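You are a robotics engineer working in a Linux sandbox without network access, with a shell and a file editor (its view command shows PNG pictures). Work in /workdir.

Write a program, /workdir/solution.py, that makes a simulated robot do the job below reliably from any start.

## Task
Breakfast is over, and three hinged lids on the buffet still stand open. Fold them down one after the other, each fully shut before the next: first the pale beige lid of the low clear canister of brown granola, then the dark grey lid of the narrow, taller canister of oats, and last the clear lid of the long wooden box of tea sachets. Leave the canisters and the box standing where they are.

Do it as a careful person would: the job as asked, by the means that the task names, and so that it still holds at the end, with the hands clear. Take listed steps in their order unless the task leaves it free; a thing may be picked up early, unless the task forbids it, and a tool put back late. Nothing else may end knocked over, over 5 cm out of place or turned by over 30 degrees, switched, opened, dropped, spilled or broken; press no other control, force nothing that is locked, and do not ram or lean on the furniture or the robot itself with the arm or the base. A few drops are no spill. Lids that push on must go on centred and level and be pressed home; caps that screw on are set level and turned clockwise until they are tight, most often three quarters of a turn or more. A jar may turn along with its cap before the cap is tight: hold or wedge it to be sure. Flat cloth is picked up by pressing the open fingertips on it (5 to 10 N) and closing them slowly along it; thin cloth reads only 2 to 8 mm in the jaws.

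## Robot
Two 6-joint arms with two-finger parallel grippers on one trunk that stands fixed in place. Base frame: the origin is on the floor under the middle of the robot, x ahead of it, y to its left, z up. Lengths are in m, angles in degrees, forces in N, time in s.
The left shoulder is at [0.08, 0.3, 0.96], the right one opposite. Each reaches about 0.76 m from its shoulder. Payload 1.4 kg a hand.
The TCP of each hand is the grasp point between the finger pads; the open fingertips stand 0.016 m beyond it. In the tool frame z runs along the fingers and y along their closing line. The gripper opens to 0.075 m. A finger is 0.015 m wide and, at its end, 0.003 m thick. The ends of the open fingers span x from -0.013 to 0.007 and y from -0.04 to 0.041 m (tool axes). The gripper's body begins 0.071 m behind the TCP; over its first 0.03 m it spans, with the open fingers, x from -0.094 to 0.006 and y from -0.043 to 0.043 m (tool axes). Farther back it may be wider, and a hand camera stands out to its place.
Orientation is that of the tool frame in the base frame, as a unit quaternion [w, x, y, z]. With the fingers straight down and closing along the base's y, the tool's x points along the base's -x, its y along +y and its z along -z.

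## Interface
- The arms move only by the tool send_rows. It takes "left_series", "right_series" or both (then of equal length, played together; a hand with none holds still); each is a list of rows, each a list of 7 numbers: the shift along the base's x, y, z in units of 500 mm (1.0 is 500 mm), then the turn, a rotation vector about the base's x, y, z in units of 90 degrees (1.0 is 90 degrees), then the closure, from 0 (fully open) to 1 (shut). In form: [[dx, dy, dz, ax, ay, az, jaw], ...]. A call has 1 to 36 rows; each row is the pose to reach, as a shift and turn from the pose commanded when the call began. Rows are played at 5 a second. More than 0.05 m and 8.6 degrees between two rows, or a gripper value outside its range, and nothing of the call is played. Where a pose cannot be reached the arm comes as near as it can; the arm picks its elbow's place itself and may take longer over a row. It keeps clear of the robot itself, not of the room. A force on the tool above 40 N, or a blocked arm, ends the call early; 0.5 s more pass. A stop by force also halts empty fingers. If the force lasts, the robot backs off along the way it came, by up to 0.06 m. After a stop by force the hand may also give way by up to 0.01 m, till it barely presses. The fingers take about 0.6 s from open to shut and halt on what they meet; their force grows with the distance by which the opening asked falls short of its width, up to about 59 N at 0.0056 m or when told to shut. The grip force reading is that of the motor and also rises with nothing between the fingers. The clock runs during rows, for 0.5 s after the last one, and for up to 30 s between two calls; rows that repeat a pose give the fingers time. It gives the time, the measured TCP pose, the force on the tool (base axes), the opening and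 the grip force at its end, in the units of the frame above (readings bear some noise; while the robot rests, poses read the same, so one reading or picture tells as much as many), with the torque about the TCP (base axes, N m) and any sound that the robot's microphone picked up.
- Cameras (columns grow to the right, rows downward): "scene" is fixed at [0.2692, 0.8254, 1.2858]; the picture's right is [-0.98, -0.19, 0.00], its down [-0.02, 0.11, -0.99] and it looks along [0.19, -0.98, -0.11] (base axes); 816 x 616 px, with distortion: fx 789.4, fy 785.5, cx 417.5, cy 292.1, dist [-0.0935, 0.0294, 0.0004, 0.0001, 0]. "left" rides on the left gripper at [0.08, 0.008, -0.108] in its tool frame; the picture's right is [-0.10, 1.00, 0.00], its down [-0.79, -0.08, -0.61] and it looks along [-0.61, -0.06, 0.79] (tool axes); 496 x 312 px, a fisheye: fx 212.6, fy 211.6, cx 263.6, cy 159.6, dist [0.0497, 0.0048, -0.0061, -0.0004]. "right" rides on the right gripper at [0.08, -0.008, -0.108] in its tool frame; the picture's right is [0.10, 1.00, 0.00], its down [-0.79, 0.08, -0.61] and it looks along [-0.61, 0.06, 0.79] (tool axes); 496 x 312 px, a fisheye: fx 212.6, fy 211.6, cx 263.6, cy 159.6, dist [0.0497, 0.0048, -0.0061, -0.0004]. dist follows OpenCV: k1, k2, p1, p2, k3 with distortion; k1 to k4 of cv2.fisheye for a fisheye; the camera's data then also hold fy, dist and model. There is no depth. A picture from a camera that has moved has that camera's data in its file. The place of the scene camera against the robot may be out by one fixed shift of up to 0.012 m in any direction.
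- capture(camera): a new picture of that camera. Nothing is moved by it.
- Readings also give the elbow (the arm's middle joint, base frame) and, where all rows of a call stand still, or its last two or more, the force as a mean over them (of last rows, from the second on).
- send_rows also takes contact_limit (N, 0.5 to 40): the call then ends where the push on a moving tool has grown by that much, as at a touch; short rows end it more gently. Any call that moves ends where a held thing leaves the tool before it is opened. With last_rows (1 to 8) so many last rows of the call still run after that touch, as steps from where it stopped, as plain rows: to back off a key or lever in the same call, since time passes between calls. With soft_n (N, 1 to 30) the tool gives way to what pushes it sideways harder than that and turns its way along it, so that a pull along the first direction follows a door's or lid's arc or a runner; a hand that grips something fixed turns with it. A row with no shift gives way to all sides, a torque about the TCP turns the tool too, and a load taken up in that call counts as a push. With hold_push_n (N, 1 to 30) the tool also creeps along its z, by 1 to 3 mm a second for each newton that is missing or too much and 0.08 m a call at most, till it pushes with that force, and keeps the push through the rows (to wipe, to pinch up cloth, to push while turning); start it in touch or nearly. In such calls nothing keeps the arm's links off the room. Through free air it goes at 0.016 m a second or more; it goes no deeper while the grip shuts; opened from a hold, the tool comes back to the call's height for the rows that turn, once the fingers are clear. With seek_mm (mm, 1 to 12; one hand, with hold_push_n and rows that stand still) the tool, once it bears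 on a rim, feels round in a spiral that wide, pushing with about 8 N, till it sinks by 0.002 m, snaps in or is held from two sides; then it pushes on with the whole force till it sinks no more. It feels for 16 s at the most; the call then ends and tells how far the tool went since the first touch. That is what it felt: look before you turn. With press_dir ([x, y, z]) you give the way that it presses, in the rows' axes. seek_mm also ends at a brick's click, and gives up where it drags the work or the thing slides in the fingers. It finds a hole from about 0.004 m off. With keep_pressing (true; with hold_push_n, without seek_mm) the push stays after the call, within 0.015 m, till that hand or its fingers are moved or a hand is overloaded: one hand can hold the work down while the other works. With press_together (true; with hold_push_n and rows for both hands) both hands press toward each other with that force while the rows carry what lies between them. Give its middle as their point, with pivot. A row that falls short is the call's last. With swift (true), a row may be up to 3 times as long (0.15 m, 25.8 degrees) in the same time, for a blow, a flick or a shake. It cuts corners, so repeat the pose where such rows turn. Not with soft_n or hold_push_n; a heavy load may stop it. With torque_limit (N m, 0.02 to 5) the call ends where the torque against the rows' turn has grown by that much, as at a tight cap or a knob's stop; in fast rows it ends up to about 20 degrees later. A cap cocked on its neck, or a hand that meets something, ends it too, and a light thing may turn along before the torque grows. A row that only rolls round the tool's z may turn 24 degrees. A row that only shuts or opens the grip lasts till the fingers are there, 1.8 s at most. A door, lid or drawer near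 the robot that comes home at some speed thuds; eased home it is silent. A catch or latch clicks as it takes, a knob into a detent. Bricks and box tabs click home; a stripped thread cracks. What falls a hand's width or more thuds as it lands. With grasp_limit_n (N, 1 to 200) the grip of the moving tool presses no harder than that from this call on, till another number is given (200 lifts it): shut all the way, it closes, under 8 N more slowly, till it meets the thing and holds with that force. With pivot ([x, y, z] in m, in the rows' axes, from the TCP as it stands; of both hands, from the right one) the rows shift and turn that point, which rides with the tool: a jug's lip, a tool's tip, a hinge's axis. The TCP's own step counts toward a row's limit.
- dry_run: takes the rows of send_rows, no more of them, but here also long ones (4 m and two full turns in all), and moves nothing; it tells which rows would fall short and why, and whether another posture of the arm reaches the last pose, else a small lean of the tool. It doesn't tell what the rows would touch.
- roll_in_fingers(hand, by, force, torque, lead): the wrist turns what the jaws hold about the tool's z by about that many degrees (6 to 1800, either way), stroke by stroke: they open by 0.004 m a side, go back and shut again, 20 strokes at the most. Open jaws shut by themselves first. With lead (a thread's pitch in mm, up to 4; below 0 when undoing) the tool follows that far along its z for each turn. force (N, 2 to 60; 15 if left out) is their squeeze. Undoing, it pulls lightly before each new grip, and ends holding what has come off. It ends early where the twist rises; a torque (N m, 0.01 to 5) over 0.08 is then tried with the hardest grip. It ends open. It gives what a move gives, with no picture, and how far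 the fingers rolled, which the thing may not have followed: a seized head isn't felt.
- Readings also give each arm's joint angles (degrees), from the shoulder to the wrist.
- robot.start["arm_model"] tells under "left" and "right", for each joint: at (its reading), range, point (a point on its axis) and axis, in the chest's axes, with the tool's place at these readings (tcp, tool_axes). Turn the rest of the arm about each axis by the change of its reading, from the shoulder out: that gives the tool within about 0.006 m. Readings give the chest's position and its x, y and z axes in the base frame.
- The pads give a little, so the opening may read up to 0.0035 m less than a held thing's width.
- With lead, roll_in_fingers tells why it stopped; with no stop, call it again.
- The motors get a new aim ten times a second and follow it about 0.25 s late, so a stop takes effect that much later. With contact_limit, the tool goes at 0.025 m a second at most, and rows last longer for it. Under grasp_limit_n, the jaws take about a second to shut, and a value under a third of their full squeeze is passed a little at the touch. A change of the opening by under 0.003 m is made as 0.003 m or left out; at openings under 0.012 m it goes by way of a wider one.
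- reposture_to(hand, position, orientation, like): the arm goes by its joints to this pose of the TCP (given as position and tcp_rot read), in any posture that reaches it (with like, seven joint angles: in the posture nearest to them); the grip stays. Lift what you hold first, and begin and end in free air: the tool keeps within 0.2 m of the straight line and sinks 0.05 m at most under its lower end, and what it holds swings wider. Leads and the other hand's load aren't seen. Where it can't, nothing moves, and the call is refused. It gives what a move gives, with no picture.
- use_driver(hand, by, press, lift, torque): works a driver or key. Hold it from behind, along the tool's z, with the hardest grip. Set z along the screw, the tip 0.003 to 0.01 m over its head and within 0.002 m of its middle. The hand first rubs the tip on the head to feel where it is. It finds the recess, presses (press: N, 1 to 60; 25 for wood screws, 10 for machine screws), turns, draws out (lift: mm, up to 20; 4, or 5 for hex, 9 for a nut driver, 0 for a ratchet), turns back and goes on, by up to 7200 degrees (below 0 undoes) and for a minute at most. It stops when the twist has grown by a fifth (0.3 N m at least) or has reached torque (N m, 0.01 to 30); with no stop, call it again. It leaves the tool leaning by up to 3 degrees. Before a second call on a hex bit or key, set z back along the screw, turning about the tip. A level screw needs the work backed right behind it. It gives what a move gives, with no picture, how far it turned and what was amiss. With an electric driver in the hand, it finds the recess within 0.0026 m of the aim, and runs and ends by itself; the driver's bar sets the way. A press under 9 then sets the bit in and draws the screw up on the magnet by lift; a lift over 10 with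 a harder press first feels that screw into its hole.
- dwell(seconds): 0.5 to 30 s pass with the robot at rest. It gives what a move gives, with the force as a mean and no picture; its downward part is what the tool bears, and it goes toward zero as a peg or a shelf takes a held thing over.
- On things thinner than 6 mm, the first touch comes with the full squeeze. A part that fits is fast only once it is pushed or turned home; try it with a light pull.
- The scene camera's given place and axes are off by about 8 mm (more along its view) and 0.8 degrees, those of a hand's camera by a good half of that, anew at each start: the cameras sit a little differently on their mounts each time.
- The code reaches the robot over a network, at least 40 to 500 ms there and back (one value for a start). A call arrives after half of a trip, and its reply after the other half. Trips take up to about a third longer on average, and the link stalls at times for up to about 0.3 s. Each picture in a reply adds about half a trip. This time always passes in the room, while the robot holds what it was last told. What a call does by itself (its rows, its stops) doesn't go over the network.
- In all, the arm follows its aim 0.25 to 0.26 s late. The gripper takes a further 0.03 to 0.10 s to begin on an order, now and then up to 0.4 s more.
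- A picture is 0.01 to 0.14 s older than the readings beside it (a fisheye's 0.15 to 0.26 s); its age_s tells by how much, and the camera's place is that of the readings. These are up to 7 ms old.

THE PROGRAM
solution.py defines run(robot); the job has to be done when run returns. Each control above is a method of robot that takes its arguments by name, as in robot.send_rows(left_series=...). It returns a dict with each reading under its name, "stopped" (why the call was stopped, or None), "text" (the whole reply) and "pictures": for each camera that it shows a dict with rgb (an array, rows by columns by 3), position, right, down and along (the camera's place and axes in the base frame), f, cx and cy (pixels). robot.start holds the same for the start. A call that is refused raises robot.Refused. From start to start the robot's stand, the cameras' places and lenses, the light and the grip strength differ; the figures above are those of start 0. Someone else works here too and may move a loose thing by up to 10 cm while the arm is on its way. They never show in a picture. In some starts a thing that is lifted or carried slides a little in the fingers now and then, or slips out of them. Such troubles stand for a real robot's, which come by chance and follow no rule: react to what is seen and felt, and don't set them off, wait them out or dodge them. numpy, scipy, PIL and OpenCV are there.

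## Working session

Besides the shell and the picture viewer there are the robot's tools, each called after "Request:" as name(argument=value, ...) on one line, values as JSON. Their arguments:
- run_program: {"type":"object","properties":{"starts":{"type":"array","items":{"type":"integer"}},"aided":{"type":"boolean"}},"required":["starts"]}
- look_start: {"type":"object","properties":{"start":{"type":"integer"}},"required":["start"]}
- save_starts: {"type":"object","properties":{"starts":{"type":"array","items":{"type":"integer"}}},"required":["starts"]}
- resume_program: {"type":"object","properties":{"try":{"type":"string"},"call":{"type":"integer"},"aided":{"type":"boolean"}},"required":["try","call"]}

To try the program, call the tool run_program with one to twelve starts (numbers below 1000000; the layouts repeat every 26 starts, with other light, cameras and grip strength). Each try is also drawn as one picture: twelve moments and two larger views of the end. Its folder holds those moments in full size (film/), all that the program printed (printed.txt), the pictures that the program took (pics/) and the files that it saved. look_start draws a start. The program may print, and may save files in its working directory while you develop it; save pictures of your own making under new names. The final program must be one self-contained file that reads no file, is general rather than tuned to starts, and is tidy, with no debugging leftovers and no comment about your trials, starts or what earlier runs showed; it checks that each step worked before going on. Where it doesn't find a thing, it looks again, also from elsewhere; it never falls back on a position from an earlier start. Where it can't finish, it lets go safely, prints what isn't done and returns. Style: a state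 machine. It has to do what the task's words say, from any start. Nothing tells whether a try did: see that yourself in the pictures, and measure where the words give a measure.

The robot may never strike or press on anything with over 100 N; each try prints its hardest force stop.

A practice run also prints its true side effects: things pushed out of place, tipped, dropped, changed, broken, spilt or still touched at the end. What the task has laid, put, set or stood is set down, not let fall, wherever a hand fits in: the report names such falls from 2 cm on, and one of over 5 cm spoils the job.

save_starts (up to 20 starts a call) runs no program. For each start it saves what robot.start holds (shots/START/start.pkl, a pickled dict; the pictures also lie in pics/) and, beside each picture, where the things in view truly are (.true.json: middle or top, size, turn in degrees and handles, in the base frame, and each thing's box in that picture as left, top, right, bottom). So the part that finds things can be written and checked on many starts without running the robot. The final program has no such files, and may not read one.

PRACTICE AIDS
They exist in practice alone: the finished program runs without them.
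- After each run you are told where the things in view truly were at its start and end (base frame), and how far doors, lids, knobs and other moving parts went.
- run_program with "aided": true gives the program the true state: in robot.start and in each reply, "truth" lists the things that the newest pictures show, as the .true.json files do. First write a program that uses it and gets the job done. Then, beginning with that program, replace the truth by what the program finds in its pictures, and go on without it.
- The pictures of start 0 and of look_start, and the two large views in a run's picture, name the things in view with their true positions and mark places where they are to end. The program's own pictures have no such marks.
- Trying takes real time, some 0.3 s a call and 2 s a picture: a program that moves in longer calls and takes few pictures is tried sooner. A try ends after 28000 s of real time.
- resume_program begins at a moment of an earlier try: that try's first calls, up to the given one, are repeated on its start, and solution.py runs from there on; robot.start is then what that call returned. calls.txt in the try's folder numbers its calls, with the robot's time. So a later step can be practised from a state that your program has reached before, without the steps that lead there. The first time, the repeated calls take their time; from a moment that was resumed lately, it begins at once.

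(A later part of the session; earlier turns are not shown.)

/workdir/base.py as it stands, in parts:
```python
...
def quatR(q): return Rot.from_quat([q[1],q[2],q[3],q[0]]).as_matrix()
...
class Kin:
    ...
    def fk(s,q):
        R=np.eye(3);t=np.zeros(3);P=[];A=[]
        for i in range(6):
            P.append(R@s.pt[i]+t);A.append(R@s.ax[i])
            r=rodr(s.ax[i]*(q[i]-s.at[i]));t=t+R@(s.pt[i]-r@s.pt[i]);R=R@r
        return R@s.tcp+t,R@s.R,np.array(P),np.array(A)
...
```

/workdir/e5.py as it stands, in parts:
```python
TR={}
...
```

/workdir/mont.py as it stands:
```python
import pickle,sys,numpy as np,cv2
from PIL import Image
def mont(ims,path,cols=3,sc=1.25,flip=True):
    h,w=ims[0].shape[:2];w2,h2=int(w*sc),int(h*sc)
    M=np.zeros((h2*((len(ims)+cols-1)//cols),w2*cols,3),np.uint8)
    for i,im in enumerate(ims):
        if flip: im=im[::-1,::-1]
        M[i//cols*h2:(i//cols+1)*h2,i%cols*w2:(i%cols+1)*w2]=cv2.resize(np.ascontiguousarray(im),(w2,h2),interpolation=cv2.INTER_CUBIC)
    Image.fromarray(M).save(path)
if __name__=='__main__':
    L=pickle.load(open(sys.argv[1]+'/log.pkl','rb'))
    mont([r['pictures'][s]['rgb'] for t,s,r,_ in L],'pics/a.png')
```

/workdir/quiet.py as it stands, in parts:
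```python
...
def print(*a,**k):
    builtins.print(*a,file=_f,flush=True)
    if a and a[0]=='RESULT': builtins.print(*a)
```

Request:
run_program(starts=[1,3,7,8,9,13,19,21], aided=true)

```text
start 1: the program ran to its end; ended at 118 s after 64 calls; force stops 0; side effects: none; picture: runs/009_start1/film.png
truly, at the start (base frame, m): granola canister lid middle [0.595, 0.08, 1.051], turned to 95.0 degrees (shut 0.0, open 150.0); oats canister lid middle [0.625, -0.06, 1.165], turned to 70.0 degrees (shut 0.0, open 150.0); tea box lid middle [0.742, 0.075, 1.022], turned to 65.0 degrees (shut 0.0, open 100.0); napkin wad middle [0.484, -0.194, 0.983], turned -90.0 degrees; napkin holder middle [0.484, -0.168, 0.97], turned -90.0 degrees; napkin wad middle [0.484, -0.177, 0.98], turned -90.0 degrees; napkin wad middle [0.484, -0.159, 0.977], turned -90.0 degrees; napkin wad middle [0.484, -0.142, 0.974], turned -90.0 degrees; pineapple slice middle [0.559, 0.356, 0.913], turned -93.0 degrees; pineapple slice middle [0.564, 0.346, 0.932], turned 95.0 degrees; pineapple slice middle [0.553, 0.446, 0.951], turned -89.0 degrees; pineapple slice middle [0.555, 0.457, 0.913], turned -88.0 degrees; granola canister middle [0.51, 0.08, 0.938], turned -90.0 degrees; serving board middle [0.603, -0.359, 0.92], turned -90.0 degrees; pineapple slice middle [0.56, 0.458, 0.932], turned -85.0 degrees; pineapple slice middle [0.613, 0.345, 0.913], turned -92.0 degrees
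truly, at the end (base frame, m): granola canister lid middle [0.508, 0.08, 0.981], turned to -0.0 degrees (shut 0.0, open 150.0); oats canister lid middle [0.577, -0.06, 1.107], turned to -0.0 degrees (shut 0.0, open 150.0); tea box lid middle [0.714, 0.075, 0.98], turned to -0.0 degrees (shut 0.0, open 100.0); napkin wad middle [0.484, -0.194, 0.983], turned -90.0 degrees; napkin wad middle [0.484, -0.177, 0.98], turned -90.0 degrees; napkin wad middle [0.484, -0.159, 0.977], turned -90.0 degrees; napkin wad middle [0.484, -0.142, 0.974], turned -90.0 degrees; napkin holder middle [0.484, -0.168, 0.97], turned -90.0 degrees; granola canister middle [0.51, 0.08, 0.938], turned -90.0 degrees; pineapple slice middle [0.564, 0.346, 0.932], turned 95.0 degrees; oats canister middle [0.58, -0.06, 1.001], turned -90.0 degrees; pineapple slice middle [0.559, 0.356, 0.913], turned -93.0 degrees; pineapple slice middle [0.553, 0.446, 0.951], turned -89.0 degrees; pineapple slice middle [0.611, 0.343, 0.951], turned -90.0 degrees; sugar sachet middle [0.629, -0.149, 0.972], turned -89.0 degrees; sugar sachet middle [0.629, -0.149, 0.967], turned -90.0 degrees
truly, parts that move: granola canister lid turns from 0 (shut) to 150 (open) degrees: 95 at the start, -0 to 95 on the way, -0 at the end; oats canister lid turns from 0 (shut) to 150 (open) degrees: 70 at the start, -0 to 70 on the way, -0 at the end; tea box lid turns from 0 (shut) to 100 (open) degrees: 65 at the start, -0 to 65 on the way, -0 at the end
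RESULT g 6 [3.24, -1.75, 6.86] True -0.0 [-0.2  0.2 -3.9]
RESULT o 10 [-3.37, -1.81, 5.91] True -0.0 [-3.  -2.9 -7. ]
RESULT t 14 [-5.48, 0.72, 10.67] True -0.0 [-4.5  1.7 -9.4]

start 3: the program ran to its end; ended at 102 s after 60 calls; force stops 0; side effects: none; picture: runs/009_start3/film.png
truly, at the start (base frame, m): granola canister lid middle [0.545, 0.18, 1.051], turned to 95.0 degrees (shut 0.0, open 150.0); oats canister lid middle [0.575, 0.04, 1.165], turned to 70.0 degrees (shut 0.0, open 150.0); tea box lid middle [0.692, 0.175, 1.022], turned to 65.0 degrees (shut 0.0, open 100.0); granola canister middle [0.46, 0.18, 0.938], turned -90.0 degrees; cheese slice middle [0.397, -0.493, 0.915], turned -38.0 degrees; cheese slice middle [0.399, -0.491, 0.924], turned 40.0 degrees; cheese slice middle [0.41, -0.496, 0.912], turned -64.0 degrees; cheese slice middle [0.411, -0.5, 0.921], turned 14.0 degrees; cheese slice middle [0.399, -0.511, 0.927], turned 66.0 degrees; cheese slice middle [0.401, -0.513, 0.918], turned -12.0 degrees; cheese slice middle [0.403, -0.513, 0.909], turned -90.0 degrees; cheese platter middle [0.458, -0.496, 0.908], turned -90.0 degrees; serving board middle [0.553, -0.259, 0.92], turned -90.0 degrees; cream cheese tub middle [0.518, -0.436, 0.943], turned -75.0 degrees; pineapple slice middle [0.509, 0.456, 0.913], turned -93.0 degrees; pineapple slice middle [0.514, 0.446, 0.932], turned 95.0 degrees
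truly, at the end (base frame, m): granola canister lid middle [0.458, 0.18, 0.981], turned to -0.0 degrees (shut 0.0, open 150.0); oats canister lid middle [0.528, 0.04, 1.107], turned to -0.0 degrees (shut 0.0, open 150.0); tea box lid middle [0.664, 0.175, 0.98], turned to -0.0 degrees (shut 0.0, open 100.0); napkin wad middle [0.434, -0.094, 0.983], turned -90.0 degrees; napkin wad middle [0.434, -0.077, 0.98], turned -90.0 degrees; granola canister middle [0.46, 0.18, 0.938], turned -90.0 degrees; napkin wad middle [0.434, -0.059, 0.977], turned -90.0 degrees; napkin wad middle [0.434, -0.042, 0.974], turned -90.0 degrees; napkin holder middle [0.434, -0.068, 0.97], turned -90.0 degrees; oats canister middle [0.53, 0.04, 1.001], turned -90.0 degrees; cream cheese tub lid middle [0.518, -0.436, 0.981], turned -75.0 degrees; serving board middle [0.553, -0.259, 0.92], turned -90.0 degrees; cheese slice middle [0.399, -0.491, 0.924], turned 40.0 degrees; pineapple slice middle [0.514, 0.446, 0.932], turned 95.0 degrees; cheese slice middle [0.397, -0.493, 0.915], turned -38.0 degrees; cheese slice middle [0.411, -0.5, 0.921], turned 14.0 degrees
truly, parts that move: granola canister lid turns from 0 (shut) to 150 (open) degrees: 95 at the start, -0 to 95 on the way, -0 at the end; oats canister lid turns from 0 (shut) to 150 (open) degrees: 70 at the start, -0 to 70 on the way, -0 at the end; tea box lid turns from 0 (shut) to 100 (open) degrees: 65 at the start, -0 to 65 on the way, -0 at the end
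RESULT g 4 [-3.72, 1.88, -0.06] True 0.6 [-0.2  0.7 -1.7]
RESULT o 10 [-2.3, -2.31, 6.77] True 0.2 [-4.5 -3.3 -6.5]
RESULT t 8 [4.86, -0.19, 9.57] True -0.0 [-0.3  0.1 -5.2]

start 7: the program ran to its end; ended at 103 s after 57 calls; force stops 0; side effects: none; picture: runs/009_start7/film.png
truly, at the start (base frame, m): granola canister lid middle [0.595, 0.08, 1.051], turned to 95.0 degrees (shut 0.0, open 150.0); oats canister lid middle [0.625, -0.06, 1.165], turned to 70.0 degrees (shut 0.0, open 150.0); tea box lid middle [0.742, 0.075, 1.022], turned to 65.0 degrees (shut 0.0, open 100.0); napkin wad middle [0.484, -0.194, 0.983], turned -90.0 degrees; napkin holder middle [0.484, -0.168, 0.97], turned -90.0 degrees; napkin wad middle [0.484, -0.177, 0.98], turned -90.0 degrees; napkin wad middle [0.484, -0.159, 0.977], turned -90.0 degrees; napkin wad middle [0.484, -0.142, 0.974], turned -90.0 degrees; pineapple slice middle [0.559, 0.356, 0.913], turned -93.0 degrees; pineapple slice middle [0.564, 0.346, 0.932], turned 95.0 degrees; pineapple slice middle [0.553, 0.446, 0.951], turned -89.0 degrees; pineapple slice middle [0.555, 0.457, 0.913], turned -88.0 degrees; granola canister middle [0.51, 0.08, 0.938], turned -90.0 degrees; pineapple slice middle [0.56, 0.458, 0.932], turned -85.0 degrees; serving board middle [0.603, -0.359, 0.92], turned -90.0 degrees; pineapple slice middle [0.613, 0.345, 0.913], turned -92.0 degrees
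truly, at the end (base frame, m): granola canister lid middle [0.508, 0.08, 0.981], turned to -0.0 degrees (shut 0.0, open 150.0); oats canister lid middle [0.578, -0.06, 1.107], turned to -0.0 degrees (shut 0.0, open 150.0); tea box lid middle [0.714, 0.075, 0.98], turned to -0.0 degrees (shut 0.0, open 100.0); napkin wad middle [0.484, -0.194, 0.983], turned -90.0 degrees; napkin wad middle [0.484, -0.177, 0.98], turned -90.0 degrees; napkin wad middle [0.484, -0.159, 0.977], turned -90.0 degrees; napkin wad middle [0.484, -0.142, 0.974], turned -90.0 degrees; napkin holder middle [0.484, -0.168, 0.97], turned -90.0 degrees; granola canister middle [0.51, 0.08, 0.938], turned -90.0 degrees; pineapple slice middle [0.564, 0.346, 0.932], turned 95.0 degrees; pineapple slice middle [0.559, 0.356, 0.913], turned -93.0 degrees; oats canister middle [0.58, -0.06, 1.001], turned -90.0 degrees; pineapple slice middle [0.553, 0.446, 0.951], turned -89.0 degrees; pineapple slice middle [0.611, 0.343, 0.951], turned -90.0 degrees; sugar sachet middle [0.629, -0.149, 0.972], turned -89.0 degrees; sugar sachet middle [0.629, -0.149, 0.967], turned -90.0 degrees
truly, parts that move: granola canister lid turns from 0 (shut) to 150 (open) degrees: 95 at the start, -0 to 95 on the way, -0 at the end; oats canister lid turns from 0 (shut) to 150 (open) degrees: 70 at the start, 0 to 70 on the way, -0 at the end; tea box lid turns from 0 (shut) to 100 (open) degrees: 65 at the start, -0 to 65 on the way, -0 at the end
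RESULT g 4 [3.08, -1.57, 4.78] True 0.4 [ 0.   0.5 -2.9]
RESULT o 4 [4.8, 2.18, 6.54] True 0.0 [-0.9  0.3 -5.1]
RESULT t 8 [4.43, -0.42, 8.57] True -0.0 [-1.1 -0.1 -6.6]

start 8: the program ran to its end; ended at 130 s after 62 calls; force stops 0; side effects: none; picture: runs/009_start8/film.png
truly, at the start (base frame, m): granola canister lid middle [0.545, 0.13, 1.051], turned to 95.0 degrees (shut 0.0, open 150.0); oats canister lid middle [0.575, -0.01, 1.165], turned to 70.0 degrees (shut 0.0, open 150.0); tea box lid middle [0.692, 0.125, 1.022], turned to 65.0 degrees (shut 0.0, open 100.0); napkin wad middle [0.434, -0.144, 0.983], turned -90.0 degrees; napkin holder middle [0.434, -0.118, 0.97], turned -90.0 degrees; granola canister middle [0.46, 0.13, 0.938], turned -90.0 degrees; pineapple slice middle [0.509, 0.406, 0.913], turned -93.0 degrees; napkin wad middle [0.434, -0.127, 0.98], turned -90.0 degrees; pineapple slice middle [0.514, 0.396, 0.932], turned 95.0 degrees; napkin wad middle [0.434, -0.109, 0.977], turned -90.0 degrees; serving board middle [0.553, -0.309, 0.92], turned -90.0 degrees; napkin wad middle [0.434, -0.092, 0.974], turned -90.0 degrees; cheese slice middle [0.399, -0.541, 0.924], turned 40.0 degrees; cheese slice middle [0.397, -0.543, 0.915], turned -38.0 degrees; cheese slice middle [0.41, -0.546, 0.912], turned -64.0 degrees; cheese slice middle [0.411, -0.55, 0.921], turned 14.0 degrees
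truly, at the end (base frame, m): granola canister lid middle [0.458, 0.13, 0.981], turned to -0.0 degrees (shut 0.0, open 150.0); oats canister lid middle [0.528, -0.01, 1.107], turned to -0.0 degrees (shut 0.0, open 150.0); tea box lid middle [0.664, 0.125, 0.98], turned to -0.0 degrees (shut 0.0, open 100.0); napkin wad middle [0.434, -0.144, 0.983], turned -90.0 degrees; napkin wad middle [0.434, -0.127, 0.98], turned -90.0 degrees; napkin wad middle [0.434, -0.109, 0.977], turned -90.0 degrees; napkin wad middle [0.434, -0.092, 0.974], turned -90.0 degrees; napkin holder middle [0.434, -0.118, 0.97], turned -90.0 degrees; granola canister middle [0.46, 0.13, 0.938], turned -90.0 degrees; pineapple slice middle [0.514, 0.396, 0.932], turned 95.0 degrees; oats canister middle [0.53, -0.01, 1.001], turned -90.0 degrees; pineapple slice middle [0.509, 0.406, 0.913], turned -93.0 degrees; serving board middle [0.553, -0.309, 0.92], turned -90.0 degrees; pineapple slice middle [0.561, 0.393, 0.951], turned -90.0 degrees; sugar sachet middle [0.579, -0.099, 0.972], turned -89.0 degrees; sugar sachet middle [0.579, -0.099, 0.967], turned -90.0 degrees
truly, parts that move: granola canister lid turns from 0 (shut) to 150 (open) degrees: 95 at the start, -0 to 95 on the way, -0 at the end; oats canister lid turns from 0 (shut) to 150 (open) degrees: 70 at the start, -0 to 70 on the way, -0 at the end; tea box lid turns from 0 (shut) to 100 (open) degrees: 65 at the start, -0 to 65 on the way, -0 at the end
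RESULT g 10 [0.46, 0.11, 7.63] True 0.7 [-0.6 -0.1 -3.4]
RESULT o 4 [2.54, 2.22, 5.95] True -0.0 [ 0.5 -0.2 -3.3]
RESULT t 12 [-3.91, 0.36, 8.35] True -0.0 [-2.5  0.3 -7.4]

start 9: the program ran to its end; ended at 137 s after 64 calls; force stops 0; side effects: none; picture: runs/009_start9/film.png
truly, at the start (base frame, m): granola canister lid middle [0.545, 0.18, 1.051], turned to 95.0 degrees (shut 0.0, open 150.0); oats canister lid middle [0.575, 0.04, 1.165], turned to 70.0 degrees (shut 0.0, open 150.0); tea box lid middle [0.692, 0.175, 1.022], turned to 65.0 degrees (shut 0.0, open 100.0); granola canister middle [0.46, 0.18, 0.938], turned -90.0 degrees; cheese slice middle [0.397, -0.493, 0.915], turned -38.0 degrees; cheese slice middle [0.399, -0.491, 0.924], turned 40.0 degrees; cheese slice middle [0.41, -0.496, 0.912], turned -64.0 degrees; cheese slice middle [0.411, -0.5, 0.921], turned 14.0 degrees; cheese slice middle [0.399, -0.511, 0.927], turned 66.0 degrees; cheese slice middle [0.401, -0.513, 0.918], turned -12.0 degrees; cheese slice middle [0.403, -0.513, 0.909], turned -90.0 degrees; cheese platter middle [0.458, -0.496, 0.908], turned -90.0 degrees; serving board middle [0.553, -0.259, 0.92], turned -90.0 degrees; cream cheese tub middle [0.518, -0.436, 0.943], turned -75.0 degrees; pineapple slice middle [0.509, 0.456, 0.913], turned -93.0 degrees; pineapple slice middle [0.514, 0.446, 0.932], turned 95.0 degrees
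truly, at the end (base frame, m): granola canister lid middle [0.458, 0.18, 0.981], turned to -0.0 degrees (shut 0.0, open 150.0); oats canister lid middle [0.527, 0.04, 1.107], turned to -0.0 degrees (shut 0.0, open 150.0); tea box lid middle [0.664, 0.175, 0.98], turned to -0.0 degrees (shut 0.0, open 100.0); napkin wad middle [0.434, -0.094, 0.983], turned -90.0 degrees; granola canister middle [0.46, 0.18, 0.938], turned -90.0 degrees; napkin wad middle [0.434, -0.077, 0.98], turned -90.0 degrees; napkin wad middle [0.434, -0.059, 0.977], turned -90.0 degrees; napkin wad middle [0.434, -0.042, 0.974], turned -90.0 degrees; napkin holder middle [0.434, -0.068, 0.97], turned -90.0 degrees; oats canister middle [0.53, 0.04, 1.001], turned -90.0 degrees; cream cheese tub lid middle [0.518, -0.436, 0.981], turned -75.0 degrees; serving board middle [0.553, -0.259, 0.92], turned -90.0 degrees; pineapple slice middle [0.514, 0.446, 0.932], turned 95.0 degrees; cheese slice middle [0.399, -0.491, 0.924], turned 40.0 degrees; pineapple slice middle [0.509, 0.456, 0.913], turned -93.0 degrees; cheese slice middle [0.397, -0.493, 0.915], turned -38.0 degrees
truly, parts that move: granola canister lid turns from 0 (shut) to 150 (open) degrees: 95 at the start, -0 to 95 on the way, -0 at the end; oats canister lid turns from 0 (shut) to 150 (open) degrees: 70 at the start, -0 to 70 on the way, -0 at the end; tea box lid turns from 0 (shut) to 100 (open) degrees: 65 at the start, -0 to 65 on the way, -0 at the end
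RESULT g 8 [0.5, -0.11, 6.11] True 0.3 [-0.7  0.  -3.6]
RESULT o 12 [-0.91, -0.75, 9.7] True -0.0 [-2.2 -1.8 -8.9]
RESULT t 10 [-2.99, 0.16, 6.59] True -0.0 [-1.5  0.3 -6.4]

start 13: the program ran to its end; ended at 127 s after 64 calls; force stops 0; side effects: none; picture: runs/009_start13/film.png
truly, at the start (base frame, m): granola canister lid middle [0.595, 0.08, 1.051], turned to 95.0 degrees (shut 0.0, open 150.0); oats canister lid middle [0.625, -0.06, 1.165], turned to 70.0 degrees (shut 0.0, open 150.0); tea box lid middle [0.742, 0.075, 1.022], turned to 65.0 degrees (shut 0.0, open 100.0); napkin wad middle [0.484, -0.194, 0.983], turned -90.0 degrees; napkin holder middle [0.484, -0.168, 0.97], turned -90.0 degrees; napkin wad middle [0.484, -0.177, 0.98], turned -90.0 degrees; napkin wad middle [0.484, -0.159, 0.977], turned -90.0 degrees; napkin wad middle [0.484, -0.142, 0.974], turned -90.0 degrees; pineapple slice middle [0.559, 0.356, 0.913], turned -93.0 degrees; pineapple slice middle [0.564, 0.346, 0.932], turned 95.0 degrees; pineapple slice middle [0.553, 0.446, 0.951], turned -89.0 degrees; pineapple slice middle [0.555, 0.457, 0.913], turned -88.0 degrees; granola canister middle [0.51, 0.08, 0.938], turned -90.0 degrees; serving board middle [0.603, -0.359, 0.92], turned -90.0 degrees; pineapple slice middle [0.56, 0.458, 0.932], turned -85.0 degrees; pineapple slice middle [0.613, 0.345, 0.913], turned -92.0 degrees
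truly, at the end (base frame, m): granola canister lid middle [0.508, 0.08, 0.981], turned to -0.0 degrees (shut 0.0, open 150.0); oats canister lid middle [0.578, -0.06, 1.107], turned to -0.0 degrees (shut 0.0, open 150.0); tea box lid middle [0.714, 0.075, 0.98], turned to -0.0 degrees (shut 0.0, open 100.0); napkin wad middle [0.484, -0.194, 0.983], turned -90.0 degrees; napkin wad middle [0.484, -0.177, 0.98], turned -90.0 degrees; napkin wad middle [0.484, -0.159, 0.977], turned -90.0 degrees; napkin wad middle [0.484, -0.142, 0.974], turned -90.0 degrees; napkin holder middle [0.484, -0.168, 0.97], turned -90.0 degrees; granola canister middle [0.51, 0.08, 0.938], turned -90.0 degrees; pineapple slice middle [0.564, 0.346, 0.932], turned 95.0 degrees; oats canister middle [0.58, -0.06, 1.001], turned -90.0 degrees; pineapple slice middle [0.559, 0.356, 0.913], turned -93.0 degrees; pineapple slice middle [0.553, 0.446, 0.951], turned -89.0 degrees; pineapple slice middle [0.611, 0.343, 0.951], turned -90.0 degrees; sugar sachet middle [0.629, -0.149, 0.972], turned -89.0 degrees; sugar sachet middle [0.629, -0.149, 0.967], turned -90.0 degrees
truly, parts that move: granola canister lid turns from 0 (shut) to 150 (open) degrees: 95 at the start, -0 to 95 on the way, -0 at the end; oats canister lid turns from 0 (shut) to 150 (open) degrees: 70 at the start, -0 to 70 on the way, -0 at the end; tea box lid turns from 0 (shut) to 100 (open) degrees: 65 at the start, -0 to 65 on the way, -0 at the end
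RESULT g 8 [2.57, -1.41, 8.37] True -0.0 [-0.3  0.8 -4.8]
RESULT o 10 [0.77, -0.06, 9.1] True -0.0 [-2.1 -1.2 -7. ]
RESULT t 12 [-1.95, 0.37, 10.1] True -0.0 [-5.1  1.2 -8.9]

start 19: the program ran to its end; ended at 113 s after 65 calls; force stops 0; side effects: none; picture: runs/009_start19/film.png
truly, at the start (base frame, m): granola canister lid middle [0.545, 0.13, 1.051], turned to 95.0 degrees (shut 0.0, open 150.0); oats canister lid middle [0.575, -0.01, 1.165], turned to 70.0 degrees (shut 0.0, open 150.0); tea box lid middle [0.692, 0.125, 1.022], turned to 65.0 degrees (shut 0.0, open 100.0); napkin wad middle [0.434, -0.144, 0.983], turned -90.0 degrees; napkin holder middle [0.434, -0.118, 0.97], turned -90.0 degrees; pineapple slice middle [0.509, 0.406, 0.913], turned -93.0 degrees; pineapple slice middle [0.514, 0.396, 0.932], turned 95.0 degrees; granola canister middle [0.46, 0.13, 0.938], turned -90.0 degrees; napkin wad middle [0.434, -0.127, 0.98], turned -90.0 degrees; napkin wad middle [0.434, -0.109, 0.977], turned -90.0 degrees; serving board middle [0.553, -0.309, 0.92], turned -90.0 degrees; napkin wad middle [0.434, -0.092, 0.974], turned -90.0 degrees; cheese slice middle [0.399, -0.541, 0.924], turned 40.0 degrees; cheese slice middle [0.397, -0.543, 0.915], turned -38.0 degrees; cheese slice middle [0.41, -0.546, 0.912], turned -64.0 degrees; cheese slice middle [0.411, -0.55, 0.921], turned 14.0 degrees
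truly, at the end (base frame, m): granola canister lid middle [0.458, 0.13, 0.981], turned to -0.0 degrees (shut 0.0, open 150.0); oats canister lid middle [0.527, -0.01, 1.107], turned to -0.0 degrees (shut 0.0, open 150.0); tea box lid middle [0.664, 0.125, 0.98], turned to -0.0 degrees (shut 0.0, open 100.0); napkin wad middle [0.434, -0.144, 0.983], turned -90.0 degrees; napkin wad middle [0.434, -0.127, 0.98], turned -90.0 degrees; napkin wad middle [0.434, -0.109, 0.977], turned -90.0 degrees; granola canister middle [0.46, 0.13, 0.938], turned -90.0 degrees; napkin wad middle [0.434, -0.092, 0.974], turned -90.0 degrees; napkin holder middle [0.434, -0.118, 0.97], turned -90.0 degrees; pineapple slice middle [0.514, 0.396, 0.932], turned 95.0 degrees; pineapple slice middle [0.509, 0.406, 0.913], turned -93.0 degrees; oats canister middle [0.53, -0.01, 1.001], turned -90.0 degrees; pineapple slice middle [0.561, 0.393, 0.951], turned -90.0 degrees; serving board middle [0.553, -0.309, 0.92], turned -90.0 degrees; pineapple slice middle [0.568, 0.394, 0.932], turned 98.0 degrees; sugar sachet middle [0.579, -0.099, 0.972], turned -89.0 degrees
truly, parts that move: granola canister lid turns from 0 (shut) to 150 (open) degrees: 95 at the start, -0 to 95 on the way, -0 at the end; oats canister lid turns from 0 (shut) to 150 (open) degrees: 70 at the start, -0 to 70 on the way, -0 at the end; tea box lid turns from 0 (shut) to 100 (open) degrees: 65 at the start, -0 to 65 on the way, -0 at the end
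RESULT g 12 [-2.09, 0.79, 8.03] True -0.0 [-0.1  0.8 -5.4]
RESULT o 6 [-0.56, -0.66, 3.59] True 0.3 [-2.1 -2.2 -4.6]
RESULT t 14 [0.09, 0.47, 11.81] True -0.0 [-3.2  0.8 -8.2]

start 21: the program ran to its end; ended at 125 s after 75 calls; force stops 0; side effects: none; picture: runs/009_start21/film.png
truly, at the start (base frame, m): granola canister lid middle [0.545, 0.13, 1.051], turned to 95.0 degrees (shut 0.0, open 150.0); oats canister lid middle [0.575, -0.01, 1.165], turned to 70.0 degrees (shut 0.0, open 150.0); tea box lid middle [0.692, 0.125, 1.022], turned to 65.0 degrees (shut 0.0, open 100.0); napkin wad middle [0.434, -0.144, 0.983], turned -90.0 degrees; pineapple slice middle [0.509, 0.406, 0.913], turned -93.0 degrees; napkin holder middle [0.434, -0.118, 0.97], turned -90.0 degrees; pineapple slice middle [0.514, 0.396, 0.932], turned 95.0 degrees; napkin wad middle [0.434, -0.127, 0.98], turned -90.0 degrees; granola canister middle [0.46, 0.13, 0.938], turned -90.0 degrees; napkin wad middle [0.434, -0.109, 0.977], turned -90.0 degrees; serving board middle [0.553, -0.309, 0.92], turned -90.0 degrees; napkin wad middle [0.434, -0.092, 0.974], turned -90.0 degrees; cheese slice middle [0.399, -0.541, 0.924], turned 40.0 degrees; cheese slice middle [0.397, -0.543, 0.915], turned -38.0 degrees; cheese slice middle [0.41, -0.546, 0.912], turned -64.0 degrees; pineapple slice middle [0.563, 0.395, 0.913], turned -92.0 degrees
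truly, at the end (base frame, m): granola canister lid middle [0.458, 0.13, 0.981], turned to -0.0 degrees (shut 0.0, open 150.0); oats canister lid middle [0.527, -0.01, 1.107], turned to -0.0 degrees (shut 0.0, open 150.0); tea box lid middle [0.668, 0.125, 0.98], turned to -0.0 degrees (shut 0.0, open 100.0); napkin wad middle [0.434, -0.144, 0.983], turned -90.0 degrees; napkin wad middle [0.434, -0.127, 0.98], turned -90.0 degrees; granola canister middle [0.46, 0.13, 0.938], turned -90.0 degrees; napkin wad middle [0.434, -0.109, 0.977], turned -90.0 degrees; napkin wad middle [0.434, -0.092, 0.974], turned -90.0 degrees; napkin holder middle [0.434, -0.118, 0.97], turned -90.0 degrees; pineapple slice middle [0.514, 0.396, 0.932], turned 95.0 degrees; pineapple slice middle [0.509, 0.406, 0.913], turned -93.0 degrees; pineapple slice middle [0.561, 0.393, 0.951], turned -90.0 degrees; oats canister middle [0.53, -0.01, 1.001], turned -90.0 degrees; pineapple slice middle [0.568, 0.394, 0.932], turned 98.0 degrees; pineapple slice middle [0.503, 0.496, 0.951], turned -89.0 degrees; pineapple slice middle [0.563, 0.395, 0.913], turned -92.0 degrees
truly, parts that move: granola canister lid turns from 0 (shut) to 150 (open) degrees: 95 at the start, -0 to 95 on the way, -0 at the end; oats canister lid turns from 0 (shut) to 150 (open) degrees: 70 at the start, -0 to 70 on the way, -0 at the end; tea box lid turns from 0 (shut) to 100 (open) degrees: 65 at the start, -0 to 65 on the way, -0 at the end
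RESULT g 12 [-2.17, 0.4, 7.95] True 0.2 [-0.5  0.5 -5.3]
RESULT o 12 [-1.0, -0.6, 8.96] True -0.0 [-2.4 -1.6 -8.1]
RESULT t 28 [0.85, -0.42, 13.41] True -0.0 [-71.9   9.8 -97.9]
```

```bash
cd /workdir; tail -26 runs/009_start21/out.txt | sed -e 's/gran=.*tea/tea/' | cut -c1-150; cat > t4.py <<'E'
from base import *
import glob
np.set_printoptions(precision=2,suppress=True,linewidth=150)
D=[];T=[]
for d in sorted(glob.glob('runs/00[89]_start*')):
    s=int(d.split('start')[1]);st=pickle.load(open(f'shots/{s}/start.pkl','rb'))
    KK={h:Kin(st,h) for h in('left','right')}
    for k in KK.values(): k.rng=k.rng+np.radians([-5,5])
    for tag,h,p,R,r in pickle.load(open(d+'/all.pkl','rb')):
        if not tag.startswith('F=') or h+'_mean force' not in r: continue
        K=KK[h];q=np.radians(r[h+'_joint angles'])[K.k]
        a,b,P,A=K.fk(q);J=np.vstack([np.cross(A,a-P).T,A.T])
        m=np.array(r[h+'_position']);mR=quatR(r[h+'_tcp_rot'])
        qc=q.copy()
        for it in range(20):
            a2,b2,P2,A2=K.fk(qc);J2=np.vstack([np.cross(A2,a2-P2).T,A2.T])
            qc+=np.linalg.solve(J2.T@J2+1e-5*np.eye(6),J2.T@np.r_[p-(m-a)-a2,cv2.Rodrigues(R@b2.T)[0].ravel()])
        tau=J.T@np.r_[r[h+'_force'],r[h+'_moment']]
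        D.append(qc-q);T.append(-tau)
D=np.array(D);T=np.array(T)
for j in range(6):
    c=np.polyfit(D[:,j],T[:,j],1);print(j,c,np.degrees([D[:,j].min(),D[:,j].max()]),np.std(T[:,j]-np.polyval(c,D[:,j])),T[:,j].max())
E
python3 t4.py
```

```text
 right t 78.0 cmd [ 0.28 -0.23  1.22] err [1.5 0.5 1.5] [ 0.2 -0.4 -0.3] F [-1.2, 1.7, -0.3] None  tea =65.0 can=[0.46, 0.13, 0.938] -90.0 0
look left t 80.8 cmd [0.521 0.208 1.128] err [1.7 1.1 2.6] [-0.  -0.9 -0.5] F [-3.8, 1.1, -2.9] None  tea =65.0 can=[0.46, 0.13, 0.938] -90.0 0
near left t 83.2 cmd [0.615 0.242 1.15 ] err [ 1.3 -0.6 -7.9] [ 0.4  1.3 -0.3] F [2.4, -1.8, 0.1] None  tea =65.0
hover left t 85.1 cmd [0.707 0.233 1.111] err [1.7 4.  7. ] [ 0.3 -1.1  0. ] F [-1.8, 1.2, -0.5] None  tea =65.0
fold left t 93.0 cmd [0.634 0.236 1.004] err [ 7.8  1.5 21.7] [-0.3 -3.7  0.2] F [-0.6, 0.5, 3.5] None  tea =2.4
up left t 94.7 cmd [0.631 0.236 1.069] err [ 0.9  1.6 -5.8] [0.1 0.7 0.1] F [0.1, -0.5, -1.7] None  tea =2.6
touch left t 98.3 cmd [0.634 0.236 0.994] err [-1.1  1.2 29.4] [-0.1 -3.   0.1] F [-7.0, 0.7, 3.3] None  tea =2.2
q0 [ 6. 50. 30. 59. 90. -0.] tip [0.6428 0.236  1.0104]
F=4 left t 99.7 cmd [0.62  0.239 0.995] err [ 7.4 -0.6 24.7] [-0.5 -4.3  0. ] F [-3.2, 0.1, 2.7] None  tea =2.3
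F=6 left t 101.1 cmd [0.614 0.239 0.982] err [13.2 -1.3 36.2] [-0.8 -6.7  0. ] F [2.4, -0.9, 7.3] None  tea =2.1
F=8 left t 102.5 cmd [0.606 0.24  0.969] err [18.3 -1.4 46.1] [-1.  -8.8  0. ] F [0.3, -0.4, 8.4] None  tea =2.0
F=10 left t 103.8 cmd [0.599 0.241 0.957] err [25.3 -2.2 57.1] [ -1.2 -11.3  -0.1] F [1.1, -0.1, 11.2] None  tea =1.8
F=12 left t 105.2 cmd [0.591 0.242 0.945] err [0.8 0.1 0.7] [-0.  -0.2  0. ] F [-5.6, 0.2, -2.8] None  tea =3.8
F=14 left t 106.6 cmd [0.583 0.243 0.934] err [1.3 0.2 6. ] [-0.1 -0.6  0.1] F [4.5, -0.4, 4.5] None  tea =2.4
F=16 left t 108.0 cmd [0.574 0.244 0.923] err [ 6.4 -0.2 14.2] [-0.1 -2.6  0.1] F [4.0, 0.0, 4.5] None  tea =2.3 can=[0.46, 0.13, 0.938] -90.0 0
F=18 left t 109.4 cmd [0.565 0.245 0.913] err [11.8 -0.5 22.2] [-0.4 -4.8  0.1] F [4.1, -0.3, 6.1] None  tea =2.1 can=[0.46, 0.13, 0.938] -90.0 0
F=20 left t 110.8 cmd [0.556 0.246 0.904] err [16.5 -1.2 29.9] [-0.5 -6.2  0.1] F [-6.3, 0.6, 3.4] None  tea =2.2 can=[0.46, 0.13, 0.938] -90.0 0
F=22 left t 112.2 cmd [0.547 0.247 0.894] err [22.  -1.6 37.3] [-0.5 -8.1  0.1] F [-1.9, 0.4, 8.5] None  tea =2.0 can=[0.46, 0.13, 0.938] -90.0 0
F=24 left t 113.6 cmd [0.538 0.248 0.886] err [28.1 -2.  44.3] [ -0.7 -10.    0. ] F [-2.9, 1.0, 8.3] None  tea =1.8 can=[0.46, 0.13, 0.938] -90.0 0
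F=26 left t 115.0 cmd [0.528 0.249 0.878] err [35.4 -2.1 50.7] [ -0.7 -12.3   0. ] F [-3.1, -0.5, 9.8] None  tea =1.7 can=[0.46, 0.13, 0.938] -90.0 0
F=28 left t 116.4 cmd [0.518 0.25  0.871] err [42.5 -2.7 54.6] [ -0.9 -14.4  -0.1] F [1.1, -0.5, 13.1] None  tea =-0.0 can=[0.46, 0.13, 0.938] -90.0 0
       ['heard: click']
RESULT t 28 [0.85, -0.42, 13.41] True -0.0 [-71.9   9.8 -97.9]
release left t 119.7 cmd [0.631 0.236 1.069] err [-0.1  0.6 -7.7] [ 0.3  1.1 -0.1] F [0.2, -0.5, -1.3] None  tea =-0.0
back left t 121.8 cmd [0.521 0.208 1.128] err [ 2.9 -0.2 -3.8] [ 0.1  0.4 -0.1] F [0.8, 0.4, 0.6] None  tea =-0.0 can=[0.46, 0.13, 0.938] -90.0 0
 left t 124.8 cmd [0.27 0.23 1.18] err [ 1.7 -0.4  0.5] [-0.1 -0.1 -0.1] F [1.2, 0.2, 3.0] None  tea =-0.0 can=[0.46, 0.13, 0.938] -90.0 0
0 [-41.55   0.08] [-0.13  0.15] 0.2553305088792793 0.8199747755264074
1 [60.48  0.45] [-0.42  6.16] 0.9116635350982472 7.200598573243195
2 [18.54  1.49] [-2.88  5.75] 1.209086488097574 4.491719913071556
3 [5.62 0.04] [-1.17 12.02] 0.8961187669811324 2.1867065341234424
4 [ 9.25 -0.03] [-0.73  0.23] 0.08239264414342923 0.16746050690712336
5 [2.18 0.01] [-0.18  0.24] 0.03204529324463981 0.09297092807475157
```

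```bash
cd /workdir; python3 - <<'E'
import pickle
from mont import mont
ims=[]
for d in ['009_start21','009_start8','009_start19']:
    L=pickle.load(open(f'runs/{d}/log.pkl','rb'))
    D={t:r['pictures'][s]['rgb'] for t,s,r,m in L}
    ims+=[D['tlook'],D['thover'],D['tup']]
mont(ims,'pics/a.png',sc=1.2)
E
```

```text
(no output)
```

View /workdir/pics/a.png

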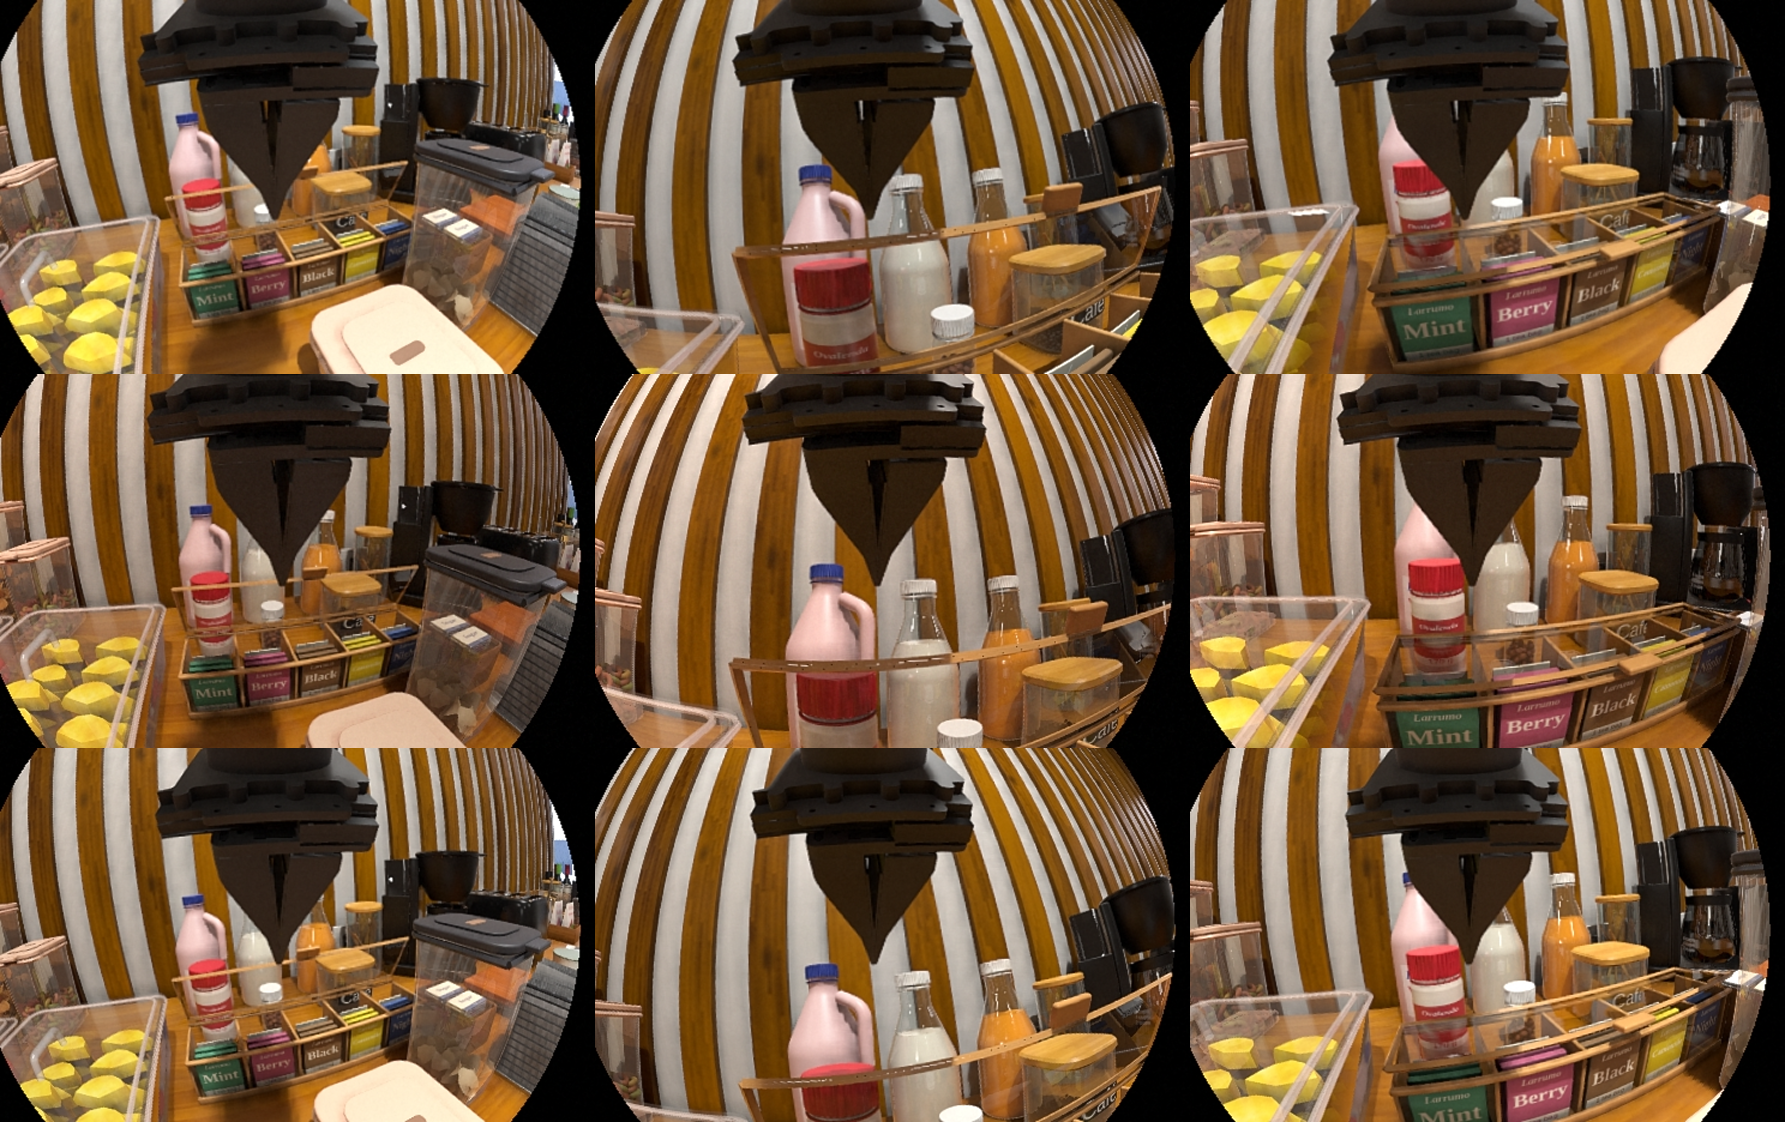

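```bash
cd /workdir; cat > data.py <<'E'
import glob,pickle,numpy as np
def load(pat='runs/00[89]_start*'):
    out=[]
    for d in sorted(glob.glob(pat)):
        s=int(d.split('start')[1])
        for tag,side,r,m in pickle.load(open(d+'/log.pkl','rb')):
            out.append(dict(start=s,tag=tag,side=side,pic=r['pictures'][side],m=m,TR=r['TR']))
    return out
E
cat > vis0.py <<'E'
import cv2
import numpy as np
from scipy.spatial.transform import Rotation

UP = np.array([0.0, 0.0, 1.0])


def unit(v):
    return v / np.linalg.norm(v, axis=-1, keepdims=True)


def turn(vector):
    """Rotation matrix of a rotation vector in radians."""
    return cv2.Rodrigues(np.asarray(vector, float))[0]


def turn_vector(matrix):
    return Rotation.from_matrix(matrix).as_rotvec()


def blur(image, sigma):
    return cv2.GaussianBlur(image, (0, 0), sigma) if sigma else image


class View:
    def __init__(self, picture, tcp, tool):
        self.rgb = picture["rgb"].astype(np.float32)
        self.eye = np.array(picture["position"], float)
        self.axes = np.array([picture[k] for k in ("right", "down", "along")], float)
        self.focal = np.array([picture["f"], picture["fy"]])
        self.centre = np.array([picture["cx"], picture["cy"]])
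        self.dist = [float(k) for k in picture["dist"]]
        rays = self.pixel_rays()
        self.clear = self.clear_mask(rays, tcp, tool)
        self.edges, self.strength = self.edge_field()
        self.level(rays)

    def bend(self, angle):
        k1, k2, k3, k4 = self.dist
        a2 = angle * angle
        return angle * (1 + a2 * (k1 + a2 * (k2 + a2 * (k3 + a2 * k4))))

    def pixel_rays(self):
        rows, cols = self.rgb.shape[:2]
        flat = (np.dstack(np.meshgrid(np.arange(cols), np.arange(rows))) - self.centre) / self.focal
        radius = np.maximum(np.linalg.norm(flat, axis=2), 1e-9)
        table = np.linspace(0, 1.6, 800)
        angle = np.interp(radius, self.bend(table), table)
        return np.dstack([flat * (np.sin(angle) / radius)[..., None], np.cos(angle)])

    def project(self, points):
        c = (points - self.eye.astype(np.float32)) @ self.axes.T.astype(np.float32)
        side = np.sqrt(c[..., 0] ** 2 + c[..., 1] ** 2) + 1e-9
        scale = self.bend(np.minimum(np.arctan2(side, c[..., 2]), 1.6)) / side
        return (c[..., 0] * scale * float(self.focal[0]) + float(self.centre[0]),
                c[..., 1] * scale * float(self.focal[1]) + float(self.centre[1]))

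    def clear_mask(self, rays, tcp, tool):
        way = rays @ self.axes @ tool
        eye = (self.eye - tcp) @ tool
        hit = eye + way * ((0.007 - eye[0]) / np.minimum(way[..., :1], -1e-6))
        back = 0.028 - hit[..., 2]
        half = np.where(back < 0.082, np.minimum(0.006 + 0.5 * back, 0.034), 0.05)
        own = (back > 0) & (np.abs(hit[..., 1]) < half)
        return ~own & (rays[..., 2] > np.cos(np.radians(62)))

    def edge_field(self):
        image = blur(np.sqrt(self.rgb + 4), 0.8)
        gx = cv2.Scharr(image, -1, 1, 0) / 32
        gy = cv2.Scharr(image, -1, 0, 1) / 32
        xx, yy, xy = (gx * gx).sum(2), (gy * gy).sum(2), (gx * gy).sum(2)
        size = np.sqrt(xx + yy)
        norm = (size + 1e-6) * (blur(size, 2.5) + size + 0.25) / 2
        return np.dstack([xx - yy, 2 * xy]) / norm[..., None] * self.clear[..., None], size

    def level(self, rays):
        field = blur(self.edges, 1.5)
        weight = np.linalg.norm(field, axis=2)
        pick = weight > 0.4
        half = 0.5 * np.arctan2(field[..., 1], field[..., 0])[pick][:, None]
        along = np.gradient(rays, axis=0)[pick] * np.cos(half) - np.gradient(rays, axis=1)[pick] * np.sin(half)
        planes = unit(np.cross(rays[pick], along))
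        up = read = self.axes @ UP
        for spread in (0.15, 0.1, 0.07, 0.05, 0.04, 0.03, 0.03, 0.03, 0.03):
            w = weight[pick] * np.exp(-0.5 * (planes @ up / spread) ** 2)
            up = np.linalg.eigh((planes * w[:, None]).T @ planes)[1][:, 0]
            up = up * np.sign(up @ read)
        self.support = w.sum()
        self.lean = turn(np.cross(up @ self.axes, UP))
        self.axes = self.axes @ self.lean.T
E
cat > t5.py <<'E'
from vis0 import *
from data import load
from base import quatR
from mont import mont
import time
np.set_printoptions(precision=1,suppress=True,linewidth=200)
D=load();rows={};ims=[]
t=time.time()
for d in D:
    s=d['side'];v=View(d['pic'],np.array(d['m'][s+'_position']),quatR(d['m'][s+'_tcp_rot']))
    e=np.degrees(turn_vector(v.lean))
    rows.setdefault(d['start'],[]).append(f"{e[0]:4.1f},{e[1]:4.1f}")
    if d['tag'] in('SL','SR') and d['start'] in(21,8,19):
        im=d['pic']['rgb'].copy();im[~v.clear]=im[~v.clear]//2+np.array([0,0,120],np.uint8);ims.append(im)
print((time.time()-t)/len(D))
idx=[0,2,4,5,8,15,17,18,1,9,11,12]
print('   ',' '.join(f"{D[i]['tag']:>9}" for i in idx))
for s,r in rows.items(): print(f'{s:3d}',' '.join(r[i] for i in idx))
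mont(ims,'pics/a.png',sc=1.1)
E
python3 t5.py
```

```text
0.050431366794365495
           SL     glook    ghover       gup       SL2     tlook    thover       tup        SR     olook    ohover       oup
  0  3.3,-0.1  3.3, 0.2  3.3, 1.1  1.9, 2.2  3.3, 0.1  3.0, 0.8  3.1, 1.8  2.9, 1.6 -3.4, 4.0 -5.5, 3.6 -5.9, 3.5 -5.7, 3.1
 10  4.3,-1.3  4.6,-1.6  4.4,-0.9  4.0, 0.6  4.3,-1.3  4.5,-0.9  3.7, 0.1  4.4, 0.1  0.4, 1.4 -0.1, 1.5 -0.5, 1.4 -0.4, 1.7
  2  2.5,-1.5  2.6,-1.7  2.6,-1.1  1.7, 0.7  2.4,-1.6  2.7,-1.2  2.7,-0.3  2.7,-0.5 -1.7, 2.3 -2.5, 1.7 -1.7, 2.9 -2.9, 1.7
  1 -1.7,-0.1 -1.2,-0.2 -2.3, 0.7 -0.7, 0.1 -1.8,-0.2 -1.5,-0.0 -2.7, 0.3 -2.1, 0.5 -2.3, 0.3 -2.7, 0.3 -4.0, 0.1 -3.3, 0.3
 13 -1.0,-1.0 -0.7,-1.0 -1.0,-0.4 -0.7,-0.3 -1.0,-1.0 -0.7,-0.9 -1.1,-0.5 -0.9,-0.3 -0.6, 1.6 -1.2, 1.6 -2.1, 1.8 -1.8, 1.7
 19  1.2,-1.4  1.5,-1.7  1.1,-0.7  1.2,-0.8  1.1,-1.4  1.6,-1.4  0.9,-0.4  1.4,-0.7  1.2,-2.9  1.8,-2.3  2.0,-2.5  1.8,-2.2
 21  2.4, 4.6  2.9, 4.3  2.5, 6.1  3.0, 6.2  2.4, 4.6  1.7, 5.5  1.2, 6.8  1.2, 6.0  1.4,-2.3  2.0,-1.9  1.8,-1.8  1.8,-1.5
  3  1.3, 1.0  1.1, 1.1  1.4, 1.9  0.2, 2.1  1.3, 1.0  0.9, 1.2  1.0, 2.0  0.6, 1.8  0.8, 3.1 -0.9, 3.7 -3.0, 4.1 -1.6, 3.7
  7 -2.5,-0.4 -2.4,-0.2 -1.8, 0.2 -2.1, 0.6 -2.4,-0.4 -2.3,-0.2 -1.6,-0.4 -2.2, 0.0 -0.2,-1.5 -0.3,-1.2 -1.1,-1.5 -0.6,-1.1
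  8 -2.2, 1.7 -1.5, 1.6 -2.3, 2.8 -0.3, 1.9 -2.1, 1.7 -2.0, 1.4 -3.2, 2.1 -2.6, 1.9 -1.0, 2.5 -2.2, 2.1 -3.0, 1.9 -2.8, 2.1
  9 -1.3, 1.1 -1.0, 1.0 -2.0, 2.0 -0.0, 1.2 -1.4, 1.1 -1.4, 0.7 -2.7, 1.5 -2.1, 1.2  0.4,-1.2  0.2,-0.5 -1.3,-1.3 -0.3,-0.6
```

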